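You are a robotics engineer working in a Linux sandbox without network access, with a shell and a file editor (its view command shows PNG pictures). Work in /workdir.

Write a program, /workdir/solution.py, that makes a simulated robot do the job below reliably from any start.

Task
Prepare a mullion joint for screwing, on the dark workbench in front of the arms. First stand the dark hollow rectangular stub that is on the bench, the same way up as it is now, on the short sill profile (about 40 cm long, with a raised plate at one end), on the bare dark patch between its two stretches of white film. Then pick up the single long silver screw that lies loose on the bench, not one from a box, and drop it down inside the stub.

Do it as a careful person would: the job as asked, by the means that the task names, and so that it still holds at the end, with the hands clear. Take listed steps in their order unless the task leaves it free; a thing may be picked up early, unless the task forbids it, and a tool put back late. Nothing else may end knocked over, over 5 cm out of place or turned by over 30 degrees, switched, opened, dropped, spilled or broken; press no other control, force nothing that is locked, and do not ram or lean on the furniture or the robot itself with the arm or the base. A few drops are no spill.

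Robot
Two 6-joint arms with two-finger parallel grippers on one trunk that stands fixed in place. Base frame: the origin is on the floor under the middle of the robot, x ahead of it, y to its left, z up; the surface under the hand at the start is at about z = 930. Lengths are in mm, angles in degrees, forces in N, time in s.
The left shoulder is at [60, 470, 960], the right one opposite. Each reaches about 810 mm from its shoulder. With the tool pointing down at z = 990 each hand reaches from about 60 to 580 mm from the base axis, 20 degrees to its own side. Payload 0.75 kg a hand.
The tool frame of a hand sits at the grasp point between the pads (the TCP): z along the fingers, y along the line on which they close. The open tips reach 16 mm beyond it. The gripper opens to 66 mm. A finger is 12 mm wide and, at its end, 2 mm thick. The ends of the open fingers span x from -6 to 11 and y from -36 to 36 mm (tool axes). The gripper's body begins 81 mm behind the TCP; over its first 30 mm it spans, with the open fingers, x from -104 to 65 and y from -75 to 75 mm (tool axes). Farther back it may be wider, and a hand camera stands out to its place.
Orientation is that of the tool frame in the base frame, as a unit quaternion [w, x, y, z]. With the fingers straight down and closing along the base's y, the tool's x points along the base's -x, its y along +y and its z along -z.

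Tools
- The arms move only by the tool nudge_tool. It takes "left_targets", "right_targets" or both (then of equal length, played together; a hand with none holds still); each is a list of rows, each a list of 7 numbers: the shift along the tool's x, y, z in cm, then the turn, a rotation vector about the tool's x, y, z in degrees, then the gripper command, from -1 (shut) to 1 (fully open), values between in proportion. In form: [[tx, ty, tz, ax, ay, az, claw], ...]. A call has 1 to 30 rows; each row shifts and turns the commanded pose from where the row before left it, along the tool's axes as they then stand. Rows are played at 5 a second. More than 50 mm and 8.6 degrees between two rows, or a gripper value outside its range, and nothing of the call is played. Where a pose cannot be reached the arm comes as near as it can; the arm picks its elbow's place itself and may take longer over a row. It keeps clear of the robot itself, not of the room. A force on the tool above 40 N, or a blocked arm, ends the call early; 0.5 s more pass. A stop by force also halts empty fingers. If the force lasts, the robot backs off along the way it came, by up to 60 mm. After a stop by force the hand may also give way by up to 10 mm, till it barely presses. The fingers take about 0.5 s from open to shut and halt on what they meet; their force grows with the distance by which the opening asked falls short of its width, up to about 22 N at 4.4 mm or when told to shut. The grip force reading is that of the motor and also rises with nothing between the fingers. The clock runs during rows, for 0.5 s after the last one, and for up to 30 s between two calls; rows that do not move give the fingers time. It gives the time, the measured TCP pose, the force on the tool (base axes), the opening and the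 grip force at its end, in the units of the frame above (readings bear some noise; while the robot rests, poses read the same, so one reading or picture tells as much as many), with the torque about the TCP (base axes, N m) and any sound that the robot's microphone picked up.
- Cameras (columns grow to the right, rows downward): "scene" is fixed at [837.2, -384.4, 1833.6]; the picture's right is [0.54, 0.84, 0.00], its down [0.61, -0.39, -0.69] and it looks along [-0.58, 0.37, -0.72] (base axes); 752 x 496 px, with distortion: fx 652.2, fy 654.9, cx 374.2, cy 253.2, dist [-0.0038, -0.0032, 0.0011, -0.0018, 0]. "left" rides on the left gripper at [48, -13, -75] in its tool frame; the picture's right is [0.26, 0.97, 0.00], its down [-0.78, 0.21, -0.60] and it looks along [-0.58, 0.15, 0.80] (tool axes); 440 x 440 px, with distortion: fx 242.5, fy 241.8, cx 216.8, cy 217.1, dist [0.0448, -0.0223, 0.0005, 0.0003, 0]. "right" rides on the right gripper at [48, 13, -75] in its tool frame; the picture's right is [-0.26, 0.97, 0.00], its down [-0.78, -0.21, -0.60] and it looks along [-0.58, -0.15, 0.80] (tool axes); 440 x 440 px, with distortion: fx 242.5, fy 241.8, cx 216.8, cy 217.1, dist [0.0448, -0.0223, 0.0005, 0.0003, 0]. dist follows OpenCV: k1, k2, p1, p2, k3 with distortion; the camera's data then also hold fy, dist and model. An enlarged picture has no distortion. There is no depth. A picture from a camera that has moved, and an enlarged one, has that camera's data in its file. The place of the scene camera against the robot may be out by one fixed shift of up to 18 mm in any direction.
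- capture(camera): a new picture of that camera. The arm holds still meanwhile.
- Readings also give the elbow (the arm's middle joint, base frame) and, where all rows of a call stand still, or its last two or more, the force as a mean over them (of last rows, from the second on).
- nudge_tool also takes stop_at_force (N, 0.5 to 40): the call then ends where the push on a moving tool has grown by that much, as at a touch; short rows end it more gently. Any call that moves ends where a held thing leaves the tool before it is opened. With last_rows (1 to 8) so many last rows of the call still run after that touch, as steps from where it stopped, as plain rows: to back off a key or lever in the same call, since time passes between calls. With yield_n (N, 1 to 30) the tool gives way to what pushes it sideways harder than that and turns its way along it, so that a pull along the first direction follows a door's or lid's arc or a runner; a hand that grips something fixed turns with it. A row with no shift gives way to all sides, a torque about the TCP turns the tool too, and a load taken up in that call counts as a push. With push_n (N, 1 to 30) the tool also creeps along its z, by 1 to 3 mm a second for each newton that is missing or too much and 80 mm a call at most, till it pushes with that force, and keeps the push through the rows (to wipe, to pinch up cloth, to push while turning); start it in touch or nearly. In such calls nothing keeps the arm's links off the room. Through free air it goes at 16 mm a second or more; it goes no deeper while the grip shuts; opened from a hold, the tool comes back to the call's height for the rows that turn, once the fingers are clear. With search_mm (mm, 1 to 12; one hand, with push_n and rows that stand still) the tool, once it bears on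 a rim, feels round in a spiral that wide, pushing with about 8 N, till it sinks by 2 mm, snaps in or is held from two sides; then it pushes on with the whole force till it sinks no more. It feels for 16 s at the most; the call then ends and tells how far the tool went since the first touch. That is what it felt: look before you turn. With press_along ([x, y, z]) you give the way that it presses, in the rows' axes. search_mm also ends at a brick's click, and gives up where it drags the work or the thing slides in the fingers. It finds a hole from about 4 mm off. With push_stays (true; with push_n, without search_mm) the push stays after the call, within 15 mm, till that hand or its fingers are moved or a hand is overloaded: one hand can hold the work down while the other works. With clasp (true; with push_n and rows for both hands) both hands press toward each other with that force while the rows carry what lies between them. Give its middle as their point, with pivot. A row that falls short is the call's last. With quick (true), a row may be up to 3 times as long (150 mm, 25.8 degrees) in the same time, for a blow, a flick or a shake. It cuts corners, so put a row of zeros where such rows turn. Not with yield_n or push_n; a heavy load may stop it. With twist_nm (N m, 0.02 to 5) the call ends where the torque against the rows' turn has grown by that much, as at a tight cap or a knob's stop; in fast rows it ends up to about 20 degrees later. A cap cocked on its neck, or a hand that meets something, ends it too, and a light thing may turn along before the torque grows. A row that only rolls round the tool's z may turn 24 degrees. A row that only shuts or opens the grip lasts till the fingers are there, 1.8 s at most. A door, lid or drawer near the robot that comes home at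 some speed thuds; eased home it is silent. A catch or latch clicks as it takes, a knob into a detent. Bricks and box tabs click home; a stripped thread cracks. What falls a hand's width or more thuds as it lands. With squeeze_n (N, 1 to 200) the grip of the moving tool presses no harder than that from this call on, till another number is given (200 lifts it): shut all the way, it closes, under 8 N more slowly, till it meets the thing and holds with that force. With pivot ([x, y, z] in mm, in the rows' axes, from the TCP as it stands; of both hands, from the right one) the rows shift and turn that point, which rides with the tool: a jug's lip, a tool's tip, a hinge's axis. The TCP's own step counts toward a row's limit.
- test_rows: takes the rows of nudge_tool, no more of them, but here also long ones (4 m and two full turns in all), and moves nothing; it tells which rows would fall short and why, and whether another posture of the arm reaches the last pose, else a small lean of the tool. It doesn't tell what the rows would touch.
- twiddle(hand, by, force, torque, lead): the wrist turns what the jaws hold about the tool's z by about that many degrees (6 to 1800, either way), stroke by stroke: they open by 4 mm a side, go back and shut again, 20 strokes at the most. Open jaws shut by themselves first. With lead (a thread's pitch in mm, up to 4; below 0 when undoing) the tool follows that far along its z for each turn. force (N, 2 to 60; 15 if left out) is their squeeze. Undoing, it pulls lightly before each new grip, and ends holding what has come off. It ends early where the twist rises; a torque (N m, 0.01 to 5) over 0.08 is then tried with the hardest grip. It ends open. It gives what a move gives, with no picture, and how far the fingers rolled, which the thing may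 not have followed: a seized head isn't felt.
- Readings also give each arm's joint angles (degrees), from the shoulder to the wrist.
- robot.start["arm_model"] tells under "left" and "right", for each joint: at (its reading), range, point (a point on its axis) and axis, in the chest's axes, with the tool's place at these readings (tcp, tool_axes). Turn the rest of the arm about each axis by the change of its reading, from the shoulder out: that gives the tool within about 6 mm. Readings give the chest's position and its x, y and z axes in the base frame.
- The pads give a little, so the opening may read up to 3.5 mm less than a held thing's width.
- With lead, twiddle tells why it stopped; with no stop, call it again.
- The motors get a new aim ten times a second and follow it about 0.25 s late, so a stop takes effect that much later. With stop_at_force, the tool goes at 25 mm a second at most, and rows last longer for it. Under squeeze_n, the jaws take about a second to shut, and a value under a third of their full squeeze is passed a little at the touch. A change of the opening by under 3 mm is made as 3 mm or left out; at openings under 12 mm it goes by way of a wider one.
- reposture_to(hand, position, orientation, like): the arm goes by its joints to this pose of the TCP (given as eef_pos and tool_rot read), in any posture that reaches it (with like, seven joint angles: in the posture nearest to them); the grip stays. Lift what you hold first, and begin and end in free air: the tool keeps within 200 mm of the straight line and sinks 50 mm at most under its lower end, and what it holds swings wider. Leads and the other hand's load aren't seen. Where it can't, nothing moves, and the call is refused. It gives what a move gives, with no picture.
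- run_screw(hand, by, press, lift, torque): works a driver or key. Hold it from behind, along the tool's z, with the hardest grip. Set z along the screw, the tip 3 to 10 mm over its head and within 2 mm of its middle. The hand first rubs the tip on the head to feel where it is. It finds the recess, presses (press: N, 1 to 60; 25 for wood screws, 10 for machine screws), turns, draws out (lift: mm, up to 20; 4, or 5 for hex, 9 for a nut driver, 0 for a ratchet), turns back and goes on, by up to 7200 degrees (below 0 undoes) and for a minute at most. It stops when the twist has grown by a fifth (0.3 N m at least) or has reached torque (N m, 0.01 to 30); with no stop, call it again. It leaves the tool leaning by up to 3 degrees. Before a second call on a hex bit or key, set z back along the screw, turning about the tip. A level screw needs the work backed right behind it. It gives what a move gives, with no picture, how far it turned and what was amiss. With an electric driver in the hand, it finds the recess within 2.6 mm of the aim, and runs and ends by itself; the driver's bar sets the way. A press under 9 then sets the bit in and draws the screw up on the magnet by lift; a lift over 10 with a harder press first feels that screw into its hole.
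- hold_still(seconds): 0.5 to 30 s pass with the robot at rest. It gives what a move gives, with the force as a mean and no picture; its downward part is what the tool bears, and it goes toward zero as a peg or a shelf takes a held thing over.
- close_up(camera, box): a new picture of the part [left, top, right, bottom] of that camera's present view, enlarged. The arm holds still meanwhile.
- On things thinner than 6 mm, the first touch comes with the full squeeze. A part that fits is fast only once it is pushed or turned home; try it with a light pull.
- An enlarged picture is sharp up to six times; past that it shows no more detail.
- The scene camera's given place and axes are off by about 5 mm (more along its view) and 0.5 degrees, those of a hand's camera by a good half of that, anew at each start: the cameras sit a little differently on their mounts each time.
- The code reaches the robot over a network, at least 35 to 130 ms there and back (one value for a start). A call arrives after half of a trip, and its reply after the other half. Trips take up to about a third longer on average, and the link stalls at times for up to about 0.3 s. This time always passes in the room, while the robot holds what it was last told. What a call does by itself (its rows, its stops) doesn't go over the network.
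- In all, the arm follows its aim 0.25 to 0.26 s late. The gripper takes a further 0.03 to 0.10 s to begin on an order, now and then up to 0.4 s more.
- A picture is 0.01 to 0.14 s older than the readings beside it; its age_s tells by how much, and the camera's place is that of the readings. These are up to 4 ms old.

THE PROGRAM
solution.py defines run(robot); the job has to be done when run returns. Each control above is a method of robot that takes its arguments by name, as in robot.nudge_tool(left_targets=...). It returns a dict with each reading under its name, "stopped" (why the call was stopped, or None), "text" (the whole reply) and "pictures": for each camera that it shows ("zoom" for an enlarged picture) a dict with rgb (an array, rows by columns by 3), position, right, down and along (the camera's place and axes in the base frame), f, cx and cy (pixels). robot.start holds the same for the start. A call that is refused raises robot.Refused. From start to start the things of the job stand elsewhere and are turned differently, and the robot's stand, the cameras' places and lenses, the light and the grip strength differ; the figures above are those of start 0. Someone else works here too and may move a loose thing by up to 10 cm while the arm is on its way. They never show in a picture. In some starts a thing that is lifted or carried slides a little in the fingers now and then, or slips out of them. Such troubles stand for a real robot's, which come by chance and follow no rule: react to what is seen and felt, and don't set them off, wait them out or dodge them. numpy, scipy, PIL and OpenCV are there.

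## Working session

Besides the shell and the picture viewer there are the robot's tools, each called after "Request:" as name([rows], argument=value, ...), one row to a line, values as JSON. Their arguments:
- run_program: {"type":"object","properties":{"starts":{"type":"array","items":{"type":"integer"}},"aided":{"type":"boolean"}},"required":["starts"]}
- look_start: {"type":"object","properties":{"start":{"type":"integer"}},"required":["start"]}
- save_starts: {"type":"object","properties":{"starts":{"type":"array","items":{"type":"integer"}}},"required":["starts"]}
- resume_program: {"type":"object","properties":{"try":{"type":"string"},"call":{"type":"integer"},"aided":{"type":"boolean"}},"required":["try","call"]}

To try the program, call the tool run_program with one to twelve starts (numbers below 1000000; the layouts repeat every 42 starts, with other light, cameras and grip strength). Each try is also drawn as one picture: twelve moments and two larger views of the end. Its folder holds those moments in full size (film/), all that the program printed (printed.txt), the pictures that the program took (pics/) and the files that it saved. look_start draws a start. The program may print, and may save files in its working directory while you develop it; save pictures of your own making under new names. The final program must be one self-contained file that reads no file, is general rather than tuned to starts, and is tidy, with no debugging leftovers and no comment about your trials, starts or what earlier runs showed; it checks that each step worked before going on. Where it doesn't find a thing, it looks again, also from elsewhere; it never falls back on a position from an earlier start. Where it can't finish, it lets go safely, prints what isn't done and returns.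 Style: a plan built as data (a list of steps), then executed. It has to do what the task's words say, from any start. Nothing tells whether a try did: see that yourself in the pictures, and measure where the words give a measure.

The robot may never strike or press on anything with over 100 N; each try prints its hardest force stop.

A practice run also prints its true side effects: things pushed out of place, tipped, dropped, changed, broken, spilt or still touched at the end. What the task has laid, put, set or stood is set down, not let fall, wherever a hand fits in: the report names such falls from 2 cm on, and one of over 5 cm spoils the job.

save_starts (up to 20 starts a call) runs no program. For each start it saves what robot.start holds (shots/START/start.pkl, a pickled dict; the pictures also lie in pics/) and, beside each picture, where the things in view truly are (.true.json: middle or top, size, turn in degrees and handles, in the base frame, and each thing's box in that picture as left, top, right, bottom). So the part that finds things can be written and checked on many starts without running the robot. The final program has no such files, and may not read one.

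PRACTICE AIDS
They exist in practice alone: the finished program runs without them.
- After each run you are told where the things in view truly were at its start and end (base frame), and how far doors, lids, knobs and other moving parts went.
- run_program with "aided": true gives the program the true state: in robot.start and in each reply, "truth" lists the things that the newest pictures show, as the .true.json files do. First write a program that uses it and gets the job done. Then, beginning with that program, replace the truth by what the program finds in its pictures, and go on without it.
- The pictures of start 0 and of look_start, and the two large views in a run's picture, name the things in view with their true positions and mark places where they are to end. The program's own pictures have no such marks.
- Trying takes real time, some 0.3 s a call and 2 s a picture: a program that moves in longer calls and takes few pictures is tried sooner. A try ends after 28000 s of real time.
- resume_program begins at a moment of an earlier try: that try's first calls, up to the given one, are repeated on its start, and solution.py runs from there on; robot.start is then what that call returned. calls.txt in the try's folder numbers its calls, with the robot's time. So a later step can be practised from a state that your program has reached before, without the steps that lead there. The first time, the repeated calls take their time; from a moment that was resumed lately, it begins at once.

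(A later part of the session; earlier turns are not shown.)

```bash
cd /workdir && cat src/c_find.py
```

```text
# ---------------------------------------------------------------- the things of the job

BENCH = 930.0
SILL_TOP = BENCH + 45
WORK_AREA = (200, -520, 850, 620)

# The sill's frame lies on top, amid the bare patch, with x toward the plate.
PATCH = (59.5, 48.0)
FILM_SPANS = ((-321.0, -PATCH[0]), (PATCH[0], 97.0))
SILL_BOX = ((-322, -63, -45), (135, 63, 0))
PLATE_BOX = ((97, -63, 0), (135, 63, 52))
# The bench between the sill and its front edge: along the sill, and away from it.
NEAR_BENCH = (-600, 50, 600, 285)

# The stub's frame lies amid its upper cut face, with x along it.
STUB_HEIGHT, STUB_WIDTH = 50.0, 54.0
STUB_BOX = ((-58.5, -27, -STUB_HEIGHT), (58.5, 27, 0))
BORE_BOX = ((-48, -24, -2 * STUB_HEIGHT), (44, 24, STUB_HEIGHT))
# How far it can slide down between the fingers and still be held.
MOST_SLIDE = 33.0

# A stub on its side is a thing of its own. Its frame lies amid the upper wall, with y toward its foot.
FALLEN_BOX = ((-58.5, -STUB_HEIGHT / 2, -STUB_WIDTH), (58.5, STUB_HEIGHT / 2, 0))
MARK_LENGTH, MARK_OFFSET = 41.0, 22.0

# The screw's frame lies amid its shaft, with x along it.
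SCREW_LENGTH, SCREW_WIDTH, SCREW_LEVEL = 54.0, 4.8, 3.5
SCREW_BOX = ((-27, -4.5, -SCREW_LEVEL), (27, 4.5, 4.5))


def stripe(x0, y0, x1, y1, width):
    return (x0, y0, 0), (x1, y1, 0), (0, 1, 0) if y0 == y1 else (1, 0, 0), width


def border(x0, y0, x1, y1, brighter):
    return (x0, y0, 0), (x1, y1, 0), (*brighter, 0), 0


# The first three lines are end walls.
RIM = Outline([stripe(-51.9, -10, -51.9, 10, 2.3), stripe(48.1, -9, 48.1, 9, 2.3),
               stripe(57.6, -26, 57.6, 26, 2.8)]
              + [line for s in (1, -1) for line in (
                  stripe(-58, 25.8 * s, 50, 25.8 * s, 2.3), stripe(-58.1, 15.3 * s, -58.1, 23.4 * s, 2.0),
                  stripe(-51.9, 18.3 * s, -51.9, 23.4 * s, 2.3), stripe(48.1, 18.3 * s, 48.1, 23.4 * s, 2.3))],
              2.0)

# The first two lines are the ends of the bare patch.
FILM = Outline([border(x, -46, x, 46, (side, 0))
                for x, side in ((-PATCH[0], -1), (PATCH[0], 1), (FILM_SPANS[0][0], 1))]
               + [border(x0 + 2, PATCH[1] * s, x1 - 2, PATCH[1] * s, (0, -s))
                  for x0, x1 in FILM_SPANS for s in (1, -1)], 4.0)


def area_round(point, radius):
    return point[0] - radius, point[1] - radius, point[0] + radius, point[1] + radius


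def best_matches(feature, template, yaws, area, z, step, count):
    """The level poses at which a square template, drawn along x, best fits a view from above."""
    middle = ((len(template) - 1) / 2,) * 2
    scores = np.array([cv2.filter2D(
        feature.astype(np.float32), -1,
        cv2.warpAffine(template.astype(np.float32), cv2.getRotationMatrix2D(middle, -yaw, 1), template.shape),
        borderType=cv2.BORDER_CONSTANT) for yaw in yaws])
    score, found = scores.max(axis=0), []
    while len(found) < count and score.max() > 0:
        row, column = np.unravel_index(np.argmax(score), score.shape)
        found.append(flat_pose(area[0] + column * step, area[1] + row * step, z,
                               yaws[np.argmax(scores[:, row, column])]))
        cv2.circle(score, (int(column), int(row)), int(22 / step), 0, -1)
    return found


def stub_guesses(view, area, z, yaws=range(0, 180, 6)):
    """Places that show thin bright lines laid out like the stub's cut face."""
    size = 2 * int(1.5 + 4 * view.focal[0] / max(view.pose[2, 3] - z, 60)) + 1
    thin = cv2.morphologyEx(view.gray, cv2.MORPH_TOPHAT, np.ones((size, size), np.uint8))
    lines, clear = view.from_above(np.clip(thin / 70, 0, 1), area, z, 1)
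    template = np.zeros((81, 81))
    for x, y, _ in np.vstack([RIM.points, -RIM.points]):
        template[round(40 + y / 2), round(40 + x / 2)] = 1
    return best_matches(blur(lines * clear, 0.8)[::2, ::2], blur(template, 1.2) - blur(template, 4),
                        yaws, area, z, 2, 3)


def leaning_stub_guesses(view, near_side):
    """The same for a stub with one end up on the sill's edge, given a frame on that side of the sill."""
    slopes = [near_side @ pose((0, SILL_BOX[1][1], SILL_TOP - BENCH), turn((-tilt, 0, 0))) for tilt in (25, 45, 65)]
    return [slope @ guess for slope in slopes
            for guess in stub_guesses(view.within(slope), (-400, -100, 400, 120), STUB_HEIGHT, range(42, 139, 6))]


def both_ways(guesses):
    return guesses + [guess @ flat_pose(0, 0, 0, 180) for guess in guesses]


def fallen_stubs_in(view, area):
    """(score, pose) of red marks like the one at the stub's foot, by how dark the slot at the wall's end is."""
    top = BENCH + STUB_WIDTH
    redness, clear = view.from_above(view.redness, area, top, 1)
    x, y = np.meshgrid(np.arange(-66, 67), np.arange(-18, 19))
    found = []
    for blob in cv2.findContours(np.uint8((redness > 0.18) & clear), cv2.RETR_EXTERNAL, cv2.CHAIN_APPROX_SIMPLE)[0]:
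        middle, size, yaw = cv2.minAreaRect(blob)
        if abs(max(size) - MARK_LENGTH) < 5 and min(size) < 14:
            for mark in both_ways([flat_pose(*np.add(area[:2], middle), top, yaw + 90 * (size[0] < size[1]))]):
                where = mark @ pose((0, -MARK_OFFSET, 0))
                shade = np.log(np.abs(lookup(view.gray, view.project(apply(where, np.dstack([x, y, 0 * x]))))) + 15)
                dips = np.median(np.minimum(shade[:, :-10], shade[:, 10:]) - shade[:, 5:-5], axis=0)
                found.append((max(*dips[:16], *dips[-16:]), where))
    return found


def sill_guesses(view, area, z):
    """Places that show a long and a short bright stretch with a dark one between them."""
    gray, clear = view.from_above(view.gray, area, z, 3)
    if not clear.any():
        return []
    bright = (np.clip(gray / (np.median(gray[clear]) + 1) - 1, 0, 0.7) - 0.3) * clear
    x, y = np.meshgrid(*[np.arange(-360, 361, 6)] * 2)
    within = np.abs(y) < PATCH[1]
    template = -0.6 * ((np.abs(y) < PATCH[1] + 30) & (x > -350) & (x < 125))
    template[within & (np.abs(x) < PATCH[0])] = -1.5
    for (x0, x1), weight in zip(FILM_SPANS, (1, 2.5)):
        template[within & (x > x0) & (x < x1)] = weight
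    guesses = best_matches(blur(bright, 0.8)[::2, ::2], template, range(0, 360, 5), area, z, 6, 3)
    return guesses + [guess @ flat_pose(sum(FILM_SPANS[0]), 0, 0, 180) for guess in guesses]


def shows_rim(sighting):
    return sighting.seen.mean() > 0.4 and agreement(sighting) > 0.8


def shows_rim_squarely(sighting):
    """Whether it shows the rim from in front and with an end wall, unlike the rails along the sill."""
    camera = inverse(sighting.relative)[:3, 3]
    return shows_rim(sighting) and camera[2] > 0.5 * length(camera) and sighting.agrees[RIM.line < 3].sum() >= 8


def shows_film(sighting):
    return sighting.agrees.sum() > 45 and agreement(sighting) > 0.85


def shows_patch(sighting):
    return shows_film(sighting) and all(sighting.agrees[FILM.line == end].sum() >= 7 for end in (0, 1))


def screws_in(view, area, z):
    """(score, pose) of lone bars of sharp, fine texture that are as long as the screw."""
    scale = view.scale(((area[0] + area[2]) / 2, (area[1] + area[3]) / 2, z))
    shade = np.log(np.maximum(view.gray, 0) + 15)
    fine = np.abs(blur(shade, max(0.3, 0.3 * scale)) - blur(shade, max(1.0, 1.5 * scale)))
    rough, clear = view.from_above(blur(fine, max(0.5, 0.8 * scale)), area, z, 1)
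    if not clear.any():
        return []
    rough = np.clip((rough - 2 * np.median(rough[clear])) / 0.06, 0, 1) * clear
    along, across = np.meshgrid(np.arange(-42, 43), np.arange(-42, 43))
    shaft = (np.abs(along) <= 22) & (np.abs(across) <= 2)
    flanks = (np.abs(along) <= 26) & (np.abs(np.abs(across) - 11) <= 2)
    ends = (np.abs(np.abs(along) - 38) <= 3) & (np.abs(across) <= 3)
    near = (np.abs(along) <= 35) & (np.abs(across) <= 7)
    template = shaft / shaft.sum() - flanks / flanks.sum() - ends / ends.sum()

    def cut_out(image, where):
        points = apply(where, np.stack([along, across, 0 * along], axis=-1))
        return lookup(image.astype(np.float32), points[..., :2] - area[:2])

    found = []
    for where in best_matches(rough[::2, ::2], template[::2, ::2], range(0, 180, 6), area, z, 2, 4):
        for _ in range(3):
            weight = (cut_out(rough, where) * near) ** 2 + 1e-9
            tilt, offset = np.polyfit(along[near], across[near], 1, w=np.sqrt(weight[near]))
            filled = np.minimum(weight.sum(axis=0) / 2, 1)
            where = where @ flat_pose(np.average(along[0], weights=filled), offset, 0,
                                      np.degrees(np.arctan(tilt)))
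        texture = cut_out(rough + 0.3 * ~clear, where)
        thirds = np.array_split(texture[shaft].reshape(5, -1).mean(axis=0), 3)
        score = min(third.mean() for third in thirds) - texture[flanks].mean() - texture[ends].mean()
        if abs(filled.sum() - SCREW_LENGTH - 2) < 10:
            found.append((score, where))
    return sorted(found, key=lambda entry: -entry[0])
```

```bash
cd /workdir && cat src/d_kin.py src/e_arm.py
```

```text
# ---------------------------------------------------------------- the hand and its reach

DOWN = np.diag([-1.0, 1.0, -1.0])
WIDE_OPEN = 66.0

# A finger's cuts from its tip to its slide: z, least x, most x, thickness.
FINGER = np.array([(16.5, -3, 7, 2.5), (6, -6, 11, 5), (-10, -13, 16, 11), (-30, -21, 24, 17),
                   (-50, -27, 31, 24), (-75, -25, 25, 24)], float)
HAND_BODY = np.vstack([box_points((-32, -76, -105), (32, 76, -75), 26),
                       box_points((35, -30, -105), (66, 30, -68), 20),
                       box_points((-104, -24, -135), (-50, 24, -95), 30)])

# The dark outline of the open fingers, as a hand's camera sees it.
FINGER_EDGES = Outline([line for s in (1, -1) for line in (
    ((5.5, 33.8 * s, 16.5), (-2.0, 33.8 * s, 16.5), (0, -s, 1), 0),
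    ((-3.0, 33.8 * s, 16.5), (-16.3, 37.4 * s, -21.4), (-1, -0.5 * s, 0), 0),
    ((7.0, 35.7 * s, 16.5), (12.5, 48.4 * s, -11.4), (1, 0, 0.3), 0))], 1.5)


def facing(yaw, lean=0.0, roll=0.0):
    """Tool axes: fingers down, then rolled sideways and leant toward the heading `yaw`."""
    return turn((0, 0, yaw)) @ turn((0, -lean, 0)) @ turn((roll, 0, 0)) @ DOWN


def angles_of(tool):
    return Rotation.from_matrix(tool[:3, :3] @ DOWN).as_euler("ZYX", degrees=True) * (1, -1, 1)


def finger_points(opening, side, margin=0):
    """Points on one finger in the tool frame."""
    depths = np.r_[FINGER[0, 0] + margin, np.arange(10, -76, -8.5)]
    low, high, thick = (np.interp(-depths, -FINGER[:, 0], FINGER[:, k]) for k in (1, 2, 3))
    return np.array([(x, side * (opening / 2 + y), z) for z, x0, x1, y1 in zip(depths, low, high, thick)
                     for x in (x0 - margin, (x0 + x1) / 2, x1 + margin) for y in (-margin, y1 + margin)])


def hand_points(opening):
    return np.vstack([finger_points(opening, 1), finger_points(opening, -1), HAND_BODY])


class Linkage:
    """The arm's six joints: base, shoulder, elbow, forearm roll, wrist bend and wrist roll."""

    def __init__(self, model, chest):
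        points = np.array(model["point"], float)
        self.shoulder = points[1] + chest
        self.upper, self.fore = length(points[3] - points[1]), length(points[5] - points[3])
        self.hand = length(np.array(model["tcp"]) - points[5])

    def heading(self, point):
        return np.degrees(np.arctan2(point[1] - self.shoulder[1], point[0] - self.shoulder[0]))

    def wrist(self, tool):
        """The wrist's place, from the shoulder."""
        return tool[..., :3, 3] - self.hand * tool[..., :3, 2] - self.shoulder

    def spare(self, tool):
        """How much farther the wrist could still go out."""
        return self.upper + self.fore - length(self.wrist(tool), axis=-1)

    def stretched(self, tool):
        """Whether the upper arm points nearly at the hand."""
        x, y, z = np.moveaxis(tool[..., :3, 3] - self.shoulder, -1, 0)
        return np.degrees(np.arctan2(np.hypot(x, y), z)) - self.joints(tool)[..., 1] < 39

    def never_sinking(self, tools):
        """Joint angles along the poses, raised so that shoulder and elbow only ever turn upward."""
        joints, tools = self.joints(tools), tools.copy()
        joints[:, 1:3] = np.minimum.accumulate(joints[:, 1:3])
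        tools[:, :3, 3] += [self.wrist(self.tool(angles)) for angles in joints] - self.wrist(tools)
        return self.joints(tools)

    def tool(self, joints):
        base, shoulder, elbow, roll, bend, spin = joints
        return (pose(self.shoulder, turn((0, 0, base)) @ turn((0, shoulder, 0)))
                @ pose((0, 0, self.upper), turn((0, elbow, 0)))
                @ pose((0, 0, self.fore), turn((0, 0, roll)) @ turn((0, bend, 0)) @ turn((0, 0, spin)))
                @ pose((0, 0, self.hand)))

    def joints(self, tool):
        """The joint angles for a tool pose, or for each of a stack of them."""
        x, y, z = np.moveaxis(self.wrist(tool), -1, 0)
        cosine = (x * x + y * y + z * z - self.upper ** 2 - self.fore ** 2) / (2 * self.upper * self.fore)
        base, elbow = np.arctan2(y, x), np.arccos(np.clip(cosine, -1, 1))
        shoulder = np.arctan2(np.hypot(x, y), z) - np.arctan2(self.fore * np.sin(elbow),
                                                              self.upper + self.fore * np.cos(elbow))
        side = np.stack([-np.sin(base), np.cos(base), 0 * base], axis=-1)
        out, up = np.sin(shoulder + elbow), np.cos(shoulder + elbow)
        forearm = np.stack([out * np.cos(base), out * np.sin(base), up], axis=-1)
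        rest = np.stack([np.cross(side, forearm), side, forearm], axis=-2) @ tool[..., :3, :3]
        return np.degrees(np.stack([base, shoulder, elbow, np.arctan2(rest[..., 1, 2], rest[..., 0, 2]),
                                    np.arccos(np.clip(rest[..., 2, 2], -1, 1)),
                                    np.arctan2(rest[..., 2, 1], -rest[..., 2, 0])], axis=-1))


# ---------------------------------------------------------------- what is known, and how surely


class Belief:
    """A Kalman filter over all that the pictures measure.

    An arm has the errors of its six joint readings and the shift of its camera. The scene
    camera, the sill and the stub each have the motion from a rough pose to the true one.
    """

    ARM = (1.2, 0.7, 0.8, 3.0, 2.0, 2.5, 3.0, 3.0, 3.5)
    LEVEL, TIPPED = (100, 100, 0, 0, 0, 30), (100, 100, 100, 30, 30, 30)
    SPREADS = {"left": ARM, "right": ARM, "scene": (10, 10, 10, 0.5, 0.5, 0.5), "sill": LEVEL, "stub": LEVEL}
    MOST_SURPRISE = 30

    def __init__(self):
        sizes = [len(spread) for spread in self.SPREADS.values()]
        self.slots = {name: slice(end - size, end) for name, size, end in zip(self.SPREADS, sizes, np.cumsum(sizes))}
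        self.mean = np.zeros(sum(sizes))
        self.covariance = np.diag(np.concatenate(list(self.SPREADS.values())) ** 2)

    def parts(self, numbers=None):
        return {name: (self.mean if numbers is None else numbers)[slot] for name, slot in self.slots.items()}

    def forget(self, name, spread):
        slot = self.slots[name]
        self.mean[slot] = self.covariance[slot, :] = self.covariance[:, slot] = 0
        self.covariance[slot, slot] = np.diag(spread) ** 2

    def doubt(self, function):
        """The covariance of function(parts)."""
        slope = slope_of(lambda numbers: function(self.parts(numbers)), self.mean)
        return slope @ self.covariance @ slope.T

    def learn(self, misfit, noise):
        """Takes in that misfit(parts) is zero but for noise, unless that is too unlikely."""
        mean = self.mean
        for _ in range(2):
            slope = slope_of(lambda numbers: misfit(self.parts(numbers)), mean)
            surprise = misfit(self.parts(mean)) + slope @ (self.mean - mean)
            trust = inverse(slope @ self.covariance @ slope.T + noise)
            gain = self.covariance @ slope.T @ trust
            mean = self.mean - gain @ surprise
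        if surprise @ trust @ surprise > self.MOST_SURPRISE:
            return False
        keep = np.eye(len(mean)) - gain @ slope
        self.mean, self.covariance = mean, keep @ self.covariance @ keep.T + gain @ noise @ gain.T
        return True


# ---------------------------------------------------------------- moving an arm


class Setback(Exception):
    """Something did not go as it should; the step is begun again with a fresh look."""


def backed_off(tool, share=1.0):
    """The pose from which the hand comes in to a tool pose, or a share of the way to it."""
    return raised(tool, 45 * share) @ pose((0, 0, -35 * share))


class Arm:
    """Moves the hand to true poses, allowing for its readings' errors and its joints' friction."""

    LONGEST_ROW = (45.0, 8.0)
    LIMITS = ((-165, -80, 8, -170, 8, -170), (165, 77, 160, 170, 121, 170))
    NO_LOAD = np.empty((0, 3))

    def __init__(self, robot, side, belief):
        self.robot, self.side, self.belief = robot, side, belief
        self.linkage = Linkage(robot.start["arm_model"][side], robot.start["chest position"])
        self.read(robot.start)
        self.mount = inverse(self.reading) @ camera_pose(robot.start["pictures"][side])
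        self.aim, self.grip, self.load = self.reading, WIDE_OPEN, self.NO_LOAD
        self.target = self.linkage.joints(self.reading)
        self.way = np.ones(6, int)
        self.learnt_lag = np.zeros((3, 6))
        self.misses = 0

    def read(self, reply):
        w, x, y, z = reply[f"{self.side}_tool_rot"]
        self.reading = pose(reply[f"{self.side}_eef_pos"], Rotation.from_quat([x, y, z, w]).as_matrix())
        self.opening = reply[f"{self.side}_opening"]

    def tool(self, reading=None, parts=None):
        """Where the hand truly is at a reading."""
        joints = self.linkage.joints(self.reading if reading is None else reading)
        return self.linkage.tool(joints + (parts or self.belief.parts())[self.side][:6])

    def points(self):
        return np.vstack([hand_points(max(self.opening, self.grip)), self.load])

    def strain(self, tools):
        """How awkward each pose is for the joints; infinite where they should not go."""
        spare = self.linkage.spare(tools)
        roll, bend, spin = np.moveaxis(np.abs(self.linkage.joints(tools))[..., 3:], -1, 0)
        tight = 22 / np.maximum(spare, 1)
        cost = 2 * tight + tight ** 3 + (roll / 80) ** 2 + (spin / 100) ** 2 + np.maximum(40 - bend, 0) / 8
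        possible = (spare > 7) & (bend > 20) & (bend < 120) & (roll < 150) & (spin < 160)
        return np.where(possible, cost, np.inf)

    def path(self, start, goal, pace):
        """Poses about `pace` apart; the wrist keeps within reach and never rolls past its ends."""
        def numbers(tool):
            wrist = self.linkage.wrist(tool)
            yaw, lean, roll = angles_of(tool)
            heading = np.degrees(np.arctan2(wrist[1], wrist[0]))
            return np.array([*wrist[:2], tool[2, 3], heading + wrap(yaw - heading), lean, roll])

        first, last = numbers(start), numbers(goal)
        count = max(length(goal[:3, 3] - start[:3, 3]), 5 * length((last - first)[3:])) / pace
        poses, reach = [], self.linkage.upper + self.linkage.fore - 4
        for x, y, z, *angles in np.linspace(first, last, int(count) + 2)[1:]:
            tool = pose((0, 0, z), facing(*angles))
            height = self.linkage.wrist(tool)[2]
            within = min(1, np.sqrt(max(reach ** 2 - height ** 2, 0)) / np.hypot(x, y))
            tool[:2, 3] = self.linkage.shoulder[:2] + within * np.array([x, y]) + self.linkage.hand * tool[:2, 2]
            poses.append(tool)
        return poses

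    def over_the_top(self, poses):
        """The path with its far part reshaped: shoulder and elbow turn up together, then down together.

        Where they turn against each other in a stretched arm, their friction reads as a blow.
        """
        poses = np.array([self.tool(), *poses])
        far = np.flatnonzero(self.linkage.stretched(poses))
        if not len(far):
            return poses[1:]
        first, last = max(far[0] - 1, 0), min(far[-1] + 1, len(poses) - 1)
        top = first + np.argmin(self.linkage.joints(poses[first:last + 1])[:, 2])
        keys = [*self.linkage.never_sinking(poses[[*range(first, top), top, top]]),
                *self.linkage.never_sinking(poses[[*range(last, top, -1), top, top]])[::-1]]
        arc = [self.linkage.tool(joints) for a, b in zip(keys, keys[1:])
               for joints in np.linspace(a, b, 2 + int(np.abs((b - a)[1:3] / (1.2, 2.4)).max()))[1:]]
        return [*poses[1:first + 1], *arc, *poses[last + 1:]]

    def above(self, tool, height):
        """The pose that far over another; for a stretched arm, on the swing of its shoulder."""
        wrist = self.linkage.wrist(tool)
        slant = -0.8 * self.linkage.stretched(tool) * wrist[2] * wrist[:2] / length(wrist[:2]) ** 2
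        return pose(height * np.r_[slant, 1]) @ tool

    def lag(self):
        """How far each joint comes to rest from its aim, moving the way it now does."""
        reach = length(self.linkage.wrist(self.linkage.tool(self.target))[:2])
        sag = np.array([0, 0.0012 * reach, 0.25, 0, 0, 0])
        friction = np.array([0.12, 0.0025 * reach, 0.45, 0.2, 0.2, 0.25])
        return sag - self.way * friction + self.learnt_lag[self.way, range(6)]

    def rows_to(self, aim):
        whole = gap(self.aim, aim)
        count = int(max(length(whole[:3]) / self.LONGEST_ROW[0], length(whole[3:]) / self.LONGEST_ROW[1])) + 1
        stations = [self.aim @ motion(whole * k / count) for k in range(count + 1)]
        self.aim = aim
        return [[*map(float, gap(a, b) / (10, 10, 10, 1, 1, 1)), 2 * self.grip / WIDE_OPEN - 1]
                for a, b in zip(stations, stations[1:])]

    def play(self, rows):
        for first in range(0, len(rows), 30):
            reply = self.robot.nudge_tool(**{f"{self.side}_targets": rows[first:first + 30]})
            self.read(reply)
            if reply["stopped"] or "out of reach" in reply["text"]:
                self.aim, self.target = self.reading, self.linkage.joints(self.reading)
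                raise Setback(reply["stopped"] or f"the {self.side} hand could not reach a pose")
        if length(gap(self.aim, self.reading)[:3]) > 70:
            self.aim, self.target = self.reading, self.linkage.joints(self.reading)
            raise Setback(f"the {self.side} hand did not follow")

    def follow(self, poses, turn_back=True):
        """Plays poses with each joint's aim led ahead by its lag."""
        rows, settled = [], self.target
        for tool in poses:
            self.target = np.clip(self.linkage.joints(tool) - self.belief.parts()[self.side][:6], *self.LIMITS)
            step = self.target - settled
            if self.linkage.stretched(tool):
                step[1:3] = step[1] + step[2] / 2
            moves = turn_back & (np.abs(step) > 0.1)
            self.way = np.where(moves, np.sign(step), self.way).astype(int)
            settled = np.where(moves, self.target, settled)
            rows += self.rows_to(self.linkage.tool(self.target - self.lag()))
        self.play(rows)

    def move(self, poses, within=np.inf):
        """Follows poses through free air, then corrects till the last is met that closely."""
        for _ in range(5):
            self.target = self.linkage.joints(self.reading)
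            self.follow(self.over_the_top(poses))
            error = np.clip(self.linkage.joints(self.reading) - self.target, -1.5, 1.5)
            self.learnt_lag += 0.3 * error
            self.learnt_lag[self.way, range(6)] += 0.3 * error
            poses = poses[-1:]
            if length((self.tool()[:3, 3] - poses[0][:3, 3]) * (1, 1, 0.4)) < within:
                return

    def move_to(self, goal, pace, within=np.inf):
        self.move(self.path(self.tool(), goal, pace), within)

    def touch_down(self, goal):
        """Sinks by small steps till the hand stays behind; tells how far above `goal` that was.

        A touch that comes early has to be the firmer, since a joint may just have stuck.
        """
        height = self.tool()[2, 3] - goal[2, 3]
        for wanted in np.arange(height - 4, -32, -4):
            self.follow([self.above(goal, wanted)])
            before, height = height, self.tool()[2, 3] - goal[2, 3]
            if before - height < 1 and height - wanted > (8 if height < 9 else 12):
                self.follow([self.above(goal, height - 2)], turn_back=False)
                return height
        raise Setback("the hand met nothing on its way down")

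    def set_grip(self, opening):
        if opening != self.grip:
            self.grip = opening
            try:
                self.play(self.rows_to(self.aim))
            except Setback:
                # A stop halts the fingers and eases the hand, after which they can finish.
                self.play(self.rows_to(self.aim))
```

```bash
cd /workdir && cat src/f_world.py src/g_plan.py
```

```text
# ---------------------------------------------------------------- keeping track of the things


class Workplace:
    """The arms, the cameras, and where the things were last seen."""

    def __init__(self, robot):
        self.robot, self.belief = robot, Belief()
        self.arms = {side: Arm(robot, side, self.belief) for side in ("left", "right")}
        self.finger_pictures = {side: [] for side in self.arms}
        self.known, self.rough = set(), {}

    def floor_at(self, point):
        """The height of the bench, or of the sill where that lies under the point."""
        if "sill" in self.known:
            on_top = apply(inverse(self.where("sill")), [(point[0], point[1], SILL_TOP - 1)])
            if box_distance(on_top, *SILL_BOX)[0] < 0:
                return SILL_TOP
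        return BENCH

    def where(self, name, parts=None):
        return self.rough[name] @ motion((parts or self.belief.parts()).get(name, np.zeros(6)))

    def near_side(self):
        """A frame on the bench under the patch, with x along the sill and y toward the robot."""
        sill = raised(self.where("sill"), BENCH - SILL_TOP)
        return sill @ flat_pose(0, 0, 0, 0 if inverse(sill)[1, 3] > 0 else 180)

    def expect(self, name, where, spread=Belief.LEVEL):
        """Notes roughly where a thing now is."""
        self.known.add(name)
        self.rough[name] = where
        if name in self.belief.slots:
            self.belief.forget(name, spread)

    def expect_best(self, name, found):
        """Notes the best of some (score, pose) entries; tells whether there was one."""
        if found:
            self.expect(name, max(found, key=lambda entry: entry[0])[1])
        return bool(found)

    def clearance(self, tools, points):
        """For each tool pose, how near points that ride with the tool come to the sill and the stub."""
        least = apply(tools, HAND_BODY)[..., 2].min(axis=-1) - BENCH
        if "sill" in self.known:
            local = apply(inverse(self.where("sill")) @ tools, points)
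            apart = np.minimum(box_distance(local, *SILL_BOX), box_distance(local, *PLATE_BOX))
            least = np.minimum(least, apart.min(axis=-1))
        if "stub" in self.known:
            local = apply(inverse(self.where("stub")) @ tools, points)
            apart = np.maximum(box_distance(local, *STUB_BOX), -box_distance(local, *BORE_BOX))
            least = np.minimum(least, apart.min(axis=-1))
        if "fallen stub" in self.known:
            local = apply(inverse(self.where("fallen stub")) @ tools, points)
            least = np.minimum(least, box_distance(local, *FALLEN_BOX).min(axis=-1))
        return least

    def camera(self, view, parts=None):
        """Where a view was truly taken from."""
        parts = parts or self.belief.parts()
        if view.camera == "scene":
            return view.told @ motion(parts["scene"])
        arm = self.arms[view.camera]
        return arm.tool(view.told @ inverse(arm.mount), parts) @ pose(parts[arm.side][6:]) @ arm.mount

    def unhidden(self, view, *things):
        """The view from its best known pose, without the hands and the named things."""
        view.pose = self.camera(view)
        shapes = []
        for arm in self.arms.values():
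            if view.camera == arm.side:
                shapes += [apply(arm.tool(), finger_points(arm.opening, side, 1)) for side in (1, -1)]
            else:
                shapes.append(apply(arm.tool(), np.vstack([arm.points(), (0, 0, -230)])))
        for thing, frame, box in (("sill", "sill", SILL_BOX), ("plate", "sill", PLATE_BOX), ("stub", "stub", STUB_BOX)):
            if thing in things and frame in self.known:
                shapes.append(apply(self.where(frame), box_points(*box)))
        return view.without(shapes)

    def calibrate_mount(self, view):
        """Finds a hand camera's shift from the open fingers in the mean of its pictures."""
        arm, pictures = self.arms[view.camera], self.finger_pictures[view.camera]
        if arm.opening < WIDE_OPEN - 1:
            return
        pictures.append(40 * np.log(np.maximum(view.gray, 0) + 10))
        view = copy(view)
        view.pose, view.gray = arm.mount, np.mean(pictures, axis=0)
        shift = 4 * FINGER_EDGES.fit(view, lambda numbers: pose(-4 * numbers), np.zeros(3), 24)
        if agreement(FINGER_EDGES.sighting(view, pose(-shift), 6)) > 0.85:
            self.belief.learn(lambda parts: parts[arm.side][6:] - shift - (0, 0, 1.1), 0.5 ** 2 * np.eye(3))

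    def best_sighting(self, view, outline, guesses, convinces, spread=(10, 10, 1.5, 0.5, 0.5, 4)):
        """The best convincing sighting near any of the guesses that are in view, or None."""
        sightings = []
        for guess in guesses:
            if view.sees(apply(guess, outline.points)).mean() > 0.15:
                doubt = self.belief.doubt(
                    lambda parts: gap(guess, view.pose @ inverse(self.camera(view, parts)) @ guess))
                sightings.append(outline.sight(view, guess, doubt + np.diag(spread) ** 2))
        return max(filter(convinces, sightings), key=support, default=None)

    def record(self, view, name, sighting, may_have_moved):
        """Takes in a sighting: of the thing where it was, else standing elsewhere, else tipped."""
        def misfit(parts):
            return gap(sighting.relative, inverse(self.camera(view, parts)) @ self.where(name, parts))

        if name in self.known and self.belief.learn(misfit, sighting.noise):
            return True
        if not may_have_moved:
            return False
        seen = view.pose @ sighting.relative
        top = SILL_TOP if name == "sill" else self.floor_at(seen[:2, 3]) + STUB_HEIGHT
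        cases = [(flat_pose(*seen[:2, 3], top, yaw_of(seen)), Belief.LEVEL)]
        if name == "stub" and shows_rim_squarely(sighting):
            cases.append((seen, Belief.TIPPED))
        for case in cases:
            self.expect(name, *case)
            if self.belief.learn(misfit, sighting.noise):
                return True
        self.known.discard(name)
        return False

    def spot_sill(self, view, area=None):
        """Looks for the sill where it is expected, or in an area; tells whether it was seen."""
        view = self.unhidden(view, "plate", "stub")
        guesses = sill_guesses(view, area, SILL_TOP) if area else [self.where("sill")]
        sighting = self.best_sighting(view, FILM, guesses, shows_patch if area else shows_film)
        return bool(sighting and self.record(view, "sill", sighting, shows_patch(sighting)))

    def spot_stub(self, view, area=None):
        """Looks for the stub where it is expected, or in an area; tells whether it was seen."""
        view = self.unhidden(view)
        guesses = [guess for floor in (BENCH, SILL_TOP) for guess in stub_guesses(view, area, floor + STUB_HEIGHT)
                   if self.floor_at(guess[:2, 3]) == floor] if area else [self.where("stub")]
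        sighting = self.best_sighting(view, RIM, both_ways(guesses), shows_rim)
        if area and not sighting and "sill" in self.known:
            guesses = leaning_stub_guesses(view, self.near_side())
            sighting = self.best_sighting(view, RIM, both_ways(guesses), shows_rim_squarely, (6, 6, 10, 8, 8, 5))
        return bool(sighting and self.record(view, "stub", sighting, True))

    def spot_fallen_stub(self, view, area):
        """Looks for the stub on its side; where it was seen before, the mark alone will do."""
        def as_before(where):
            change = gap(self.where("fallen stub"), where)
            return length(change[:3]) < 50 and length(change[3:]) < 10

        found = [(score, where) for score, where in fallen_stubs_in(self.unhidden(view), area)
                 if score > 0.3 or "fallen stub" in self.known and as_before(where)]
        return self.expect_best("fallen stub", found)

    def study(self, view):
        """Learns from a whole picture; returns the things that it shows where they were expected."""
        if view.camera in self.arms:
            self.calibrate_mount(view)
        return {name for name, spot in (("stub", self.spot_stub), ("sill", self.spot_sill))
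                if name in self.known and spot(view)}

    def capture(self, camera):
        return View(camera, self.robot.capture(camera=camera)["pictures"][camera])

    def close_up(self, view, point, radius):
        """An enlarged picture of what lies round a point in that view, or None if it is not in it."""
        view.pose = self.camera(view)
        pixels = view.project(box_points(point - (radius, radius, 0), point + (radius, radius, 1)))
        size = view.gray.shape[::-1]
        low, high = np.clip(pixels.min(axis=0), 0, size), np.clip(pixels.max(axis=0), 0, size)
        if min(high - low) < 30:
            return None
        reply = self.robot.close_up(camera=view.camera, box=[int(edge) for edge in (*low, *high)])
        return View(view.camera, reply["pictures"]["zoom"])

    def screws_near(self, view, point, radius):
        """(score, pose) of what looks like the screw on the bench in a close-up round a point."""
        view = self.close_up(view, np.array([point[0], point[1], BENCH]), radius)
        if view is None:
            return []
        frame = self.near_side()
        view = self.unhidden(view, "sill", "plate", "stub").within(frame)
        area = area_round(apply(inverse(frame), [point])[0], radius + 40)
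        found = screws_in(view, np.clip(area, NEAR_BENCH[:2] * 2, NEAR_BENCH[2:] * 2), SCREW_LEVEL)
        return [(score, frame @ where) for score, where in found if score > 0.5]


# ---------------------------------------------------------------- choosing grasps and routes

# A set of tool poses in a thing's frame, each with the opening to come in with and a cost.
Holds = namedtuple("Holds", "poses openings costs")
# One carry: the hand's pose in the thing's frame, and where the thing is set down in the sill's
# frame; the screw's last carry has no such end.
Leg = namedtuple("Leg", "cost arm hold opening end")


def holds(entries):
    return Holds(*map(np.array, zip(*entries)))


def fingertips_at(point, yaw, lean):
    """The tool pose that has the lowest corner of the fingertips at a point."""
    return pose(point, facing(yaw, lean)) @ pose((-FINGER[0, 2], 0, -FINGER[0, 0]))


HOLDS = {
    "stub": holds(
        (flat_pose(0, 0, 0, flip) @ pose((-offset, 0, -depth), facing(0, lean)), WIDE_OPEN,
         (lean / 30) ** 2 + (offset / 14) ** 2 + (22 - depth) / 5)
        for flip, lean, offset, depth in product((0, 180), range(0, 56, 5), (0, 10, 20, 30), (22, 12))),
    "fallen stub": holds(
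        (flat_pose(0, 0, 0, flip) @ pose((0, 0, -12), facing(0, lean)), WIDE_OPEN, (lean / 30) ** 2)
        for flip, lean in product((0, 180), range(0, 46, 15))),
    "screw": holds(
        (flat_pose(0, side, 0, flip + skew) @ fingertips_at((-4, 0, -SCREW_LEVEL), 0, lean), opening,
         (lean / 20) ** 2 + (skew / 12) ** 2 + 8 / (opening / 2 - abs(side)))
        for flip, skew, lean, (opening, side) in product(
            (0, 180), (0, -12, 12, -24, 24), range(0, 51, 10), ((28, 0), (18, 0), (18, 3), (18, -3), (12, 0)))),
}

# Where the fingers may let the screw go, in the stub's frame.
DROPS = holds(
    (flat_pose(0, 0, 0, flip) @ fingertips_at((along, 0, -depth), skew, lean), 13,
     (lean / 45) ** 2 + (skew / 12) ** 2 + (28 - depth) / 8 + (along / 20) ** 2)
    for flip, skew, lean, depth, along in product(
        (0, 180), (0, -10, 10, -20, 20), range(0, 61, 10), (28, 18, 8), (-15, -4, 8)))

# Where the stub may stand, in the sill's frame: across it, and squarely if that can be reached.
SEATS = holds((flat_pose(-5, 0, STUB_HEIGHT, across + skew), 0, (skew / 9) ** 2)
              for across, skew in product((90, -90), range(-25, 26, 5)))
SEAT_TOLERANCE = 8.0
# A fallen stub on the edge of its foot and well past the point of balance, in the frame that it settles in.
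ON_EDGE = pose((0, -STUB_WIDTH / 2, -STUB_HEIGHT), turn((-57, 0, 0))) @ pose((0, -STUB_HEIGHT / 2, STUB_WIDTH))
# How far the lower finger is then drawn out sideways, since the stub is dragged along a little.
PULL_OUT = 65.0
# The cost of setting a thing down on the way, and of using a hand for each pick that it just missed.
DETOUR_COST, MISS_COST = 8.0, 8.0


def strain(arm, tools):
    return np.maximum(arm.strain(tools), arm.strain(backed_off(tools)))


def effort(place, arm, frame, options, load=Arm.NO_LOAD):
    """For each of the options in that frame, its cost with reach and room; infinite if it has none."""
    tools = frame @ options.poses
    costs = options.costs + strain(arm, tools)
    for opening in set(options.openings):
        chosen = np.isfinite(costs) & (options.openings == opening)
        if chosen.any():
            points = np.vstack([hand_points(opening), load])
            room = np.min([place.clearance(backed_off(tools[chosen], share), points) for share in (0, 0.25)], axis=0)
            costs[chosen] += np.where(room > 1, 16 / np.maximum(room, 1), np.inf)
    return costs


def finish(place, name, arm):
    """For each hold: the cost of ending the thing's carry with it, and the thing's pose there."""
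    count = len(HOLDS[name].costs)
    if name == "screw":
        return np.full(count, effort(place, arm, place.where("stub"), DROPS).min()), [None] * count
    seats = place.where("sill") @ SEATS.poses
    costs = SEATS.costs[:, None] + strain(arm, seats[:, None] @ HOLDS[name].poses)
    return costs.min(axis=0), SEATS.poses[costs.argmin(axis=0)]


def free_spots(place, name):
    """Poses for a thing on the bench, along the robot's side of the sill and clear of the other."""
    other, height = ("screw", STUB_HEIGHT) if name == "stub" else ("stub", SCREW_LEVEL)
    spots = place.near_side() @ np.array([
        flat_pose(x, y, height, yaw) for x, y, yaw in product(range(-300, 301, 50), (160, 205), range(0, 360, 30))])
    if other in place.known:
        spots = spots[length(spots[:, :2, 3] - place.where(other)[:2, 3], axis=1) > 125]
    return spots


def next_leg(place, name):
    """The easiest carry to a thing's goal, or to a spot on the bench from which that is easier."""
    options, start = HOLDS[name], place.where(name)
    arms = list(place.arms.values())
    picks = np.array([effort(place, arm, start, options) + MISS_COST * arm.misses
                      + length(arm.tool()[:3, 3] - start[:3, 3]) / 250 for arm in arms])

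    def by_way_of(spots, costs):
        costs = costs + picks[:, None] + length(spots[:, :2, 3] - start[:2, 3], axis=1)[:, None] / 100
        who, spot, hold = np.unravel_index(np.argmin(costs), costs.shape)
        return Leg(costs[who, spot, hold], arms[who], options.poses[hold], options.openings[hold],
                   inverse(place.where("sill")) @ spots[spot])

    if name == "fallen stub":
        spots = free_spots(place, "stub")
        there = [[[effort(place, arm, spot @ pose((0, out, 0)) @ ON_EDGE, options) for spot in spots] for arm in arms]
                 for out in (0, PULL_OUT)]
        leg = by_way_of(spots @ ON_EDGE, np.max(there, axis=0))
    else:
        finishes, ends = zip(*(finish(place, name, arm) for arm in arms))
        costs = picks + finishes
        who, hold = np.unravel_index(np.argmin(costs), costs.shape)
        leg = Leg(costs[who, hold], arms[who], options.poses[hold], options.openings[hold], ends[who][hold])
        if leg.cost > 2 * DETOUR_COST:
            spots = free_spots(place, name)
            there = np.array([strain(arm, spots[:, None] @ options.poses) for arm in arms])
            onward = (there + options.costs + np.array(finishes)[:, None]).min(axis=(0, 2))
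            leg = min(leg, by_way_of(spots, there + onward[:, None] + DETOUR_COST), key=lambda each: each.cost)
    if not np.isfinite(leg.cost):
        place.known.discard(name)
        raise Setback(f"no hand can take the {name} to its goal from where it is")
    return leg


def viewpoint(arm, point):
    """The cost and the tool pose of a high view with the point in the clear part of the picture."""
    heading = arm.linkage.heading(point)
    costs, tools = map(np.array, zip(*(
        (lean / 20 + distance / 40, pose(point, facing(heading, lean)) @ pose((0, 0, -distance)))
        for lean, distance in product(range(0, 61, 5), range(110, 321, 30)))))
    costs += arm.strain(tools) + 2 * arm.linkage.stretched(tools) + np.where(tools[:, 2, 3] > SILL_TOP + 105, 0, np.inf)
    return costs.min(), tools[costs.argmin()]
```

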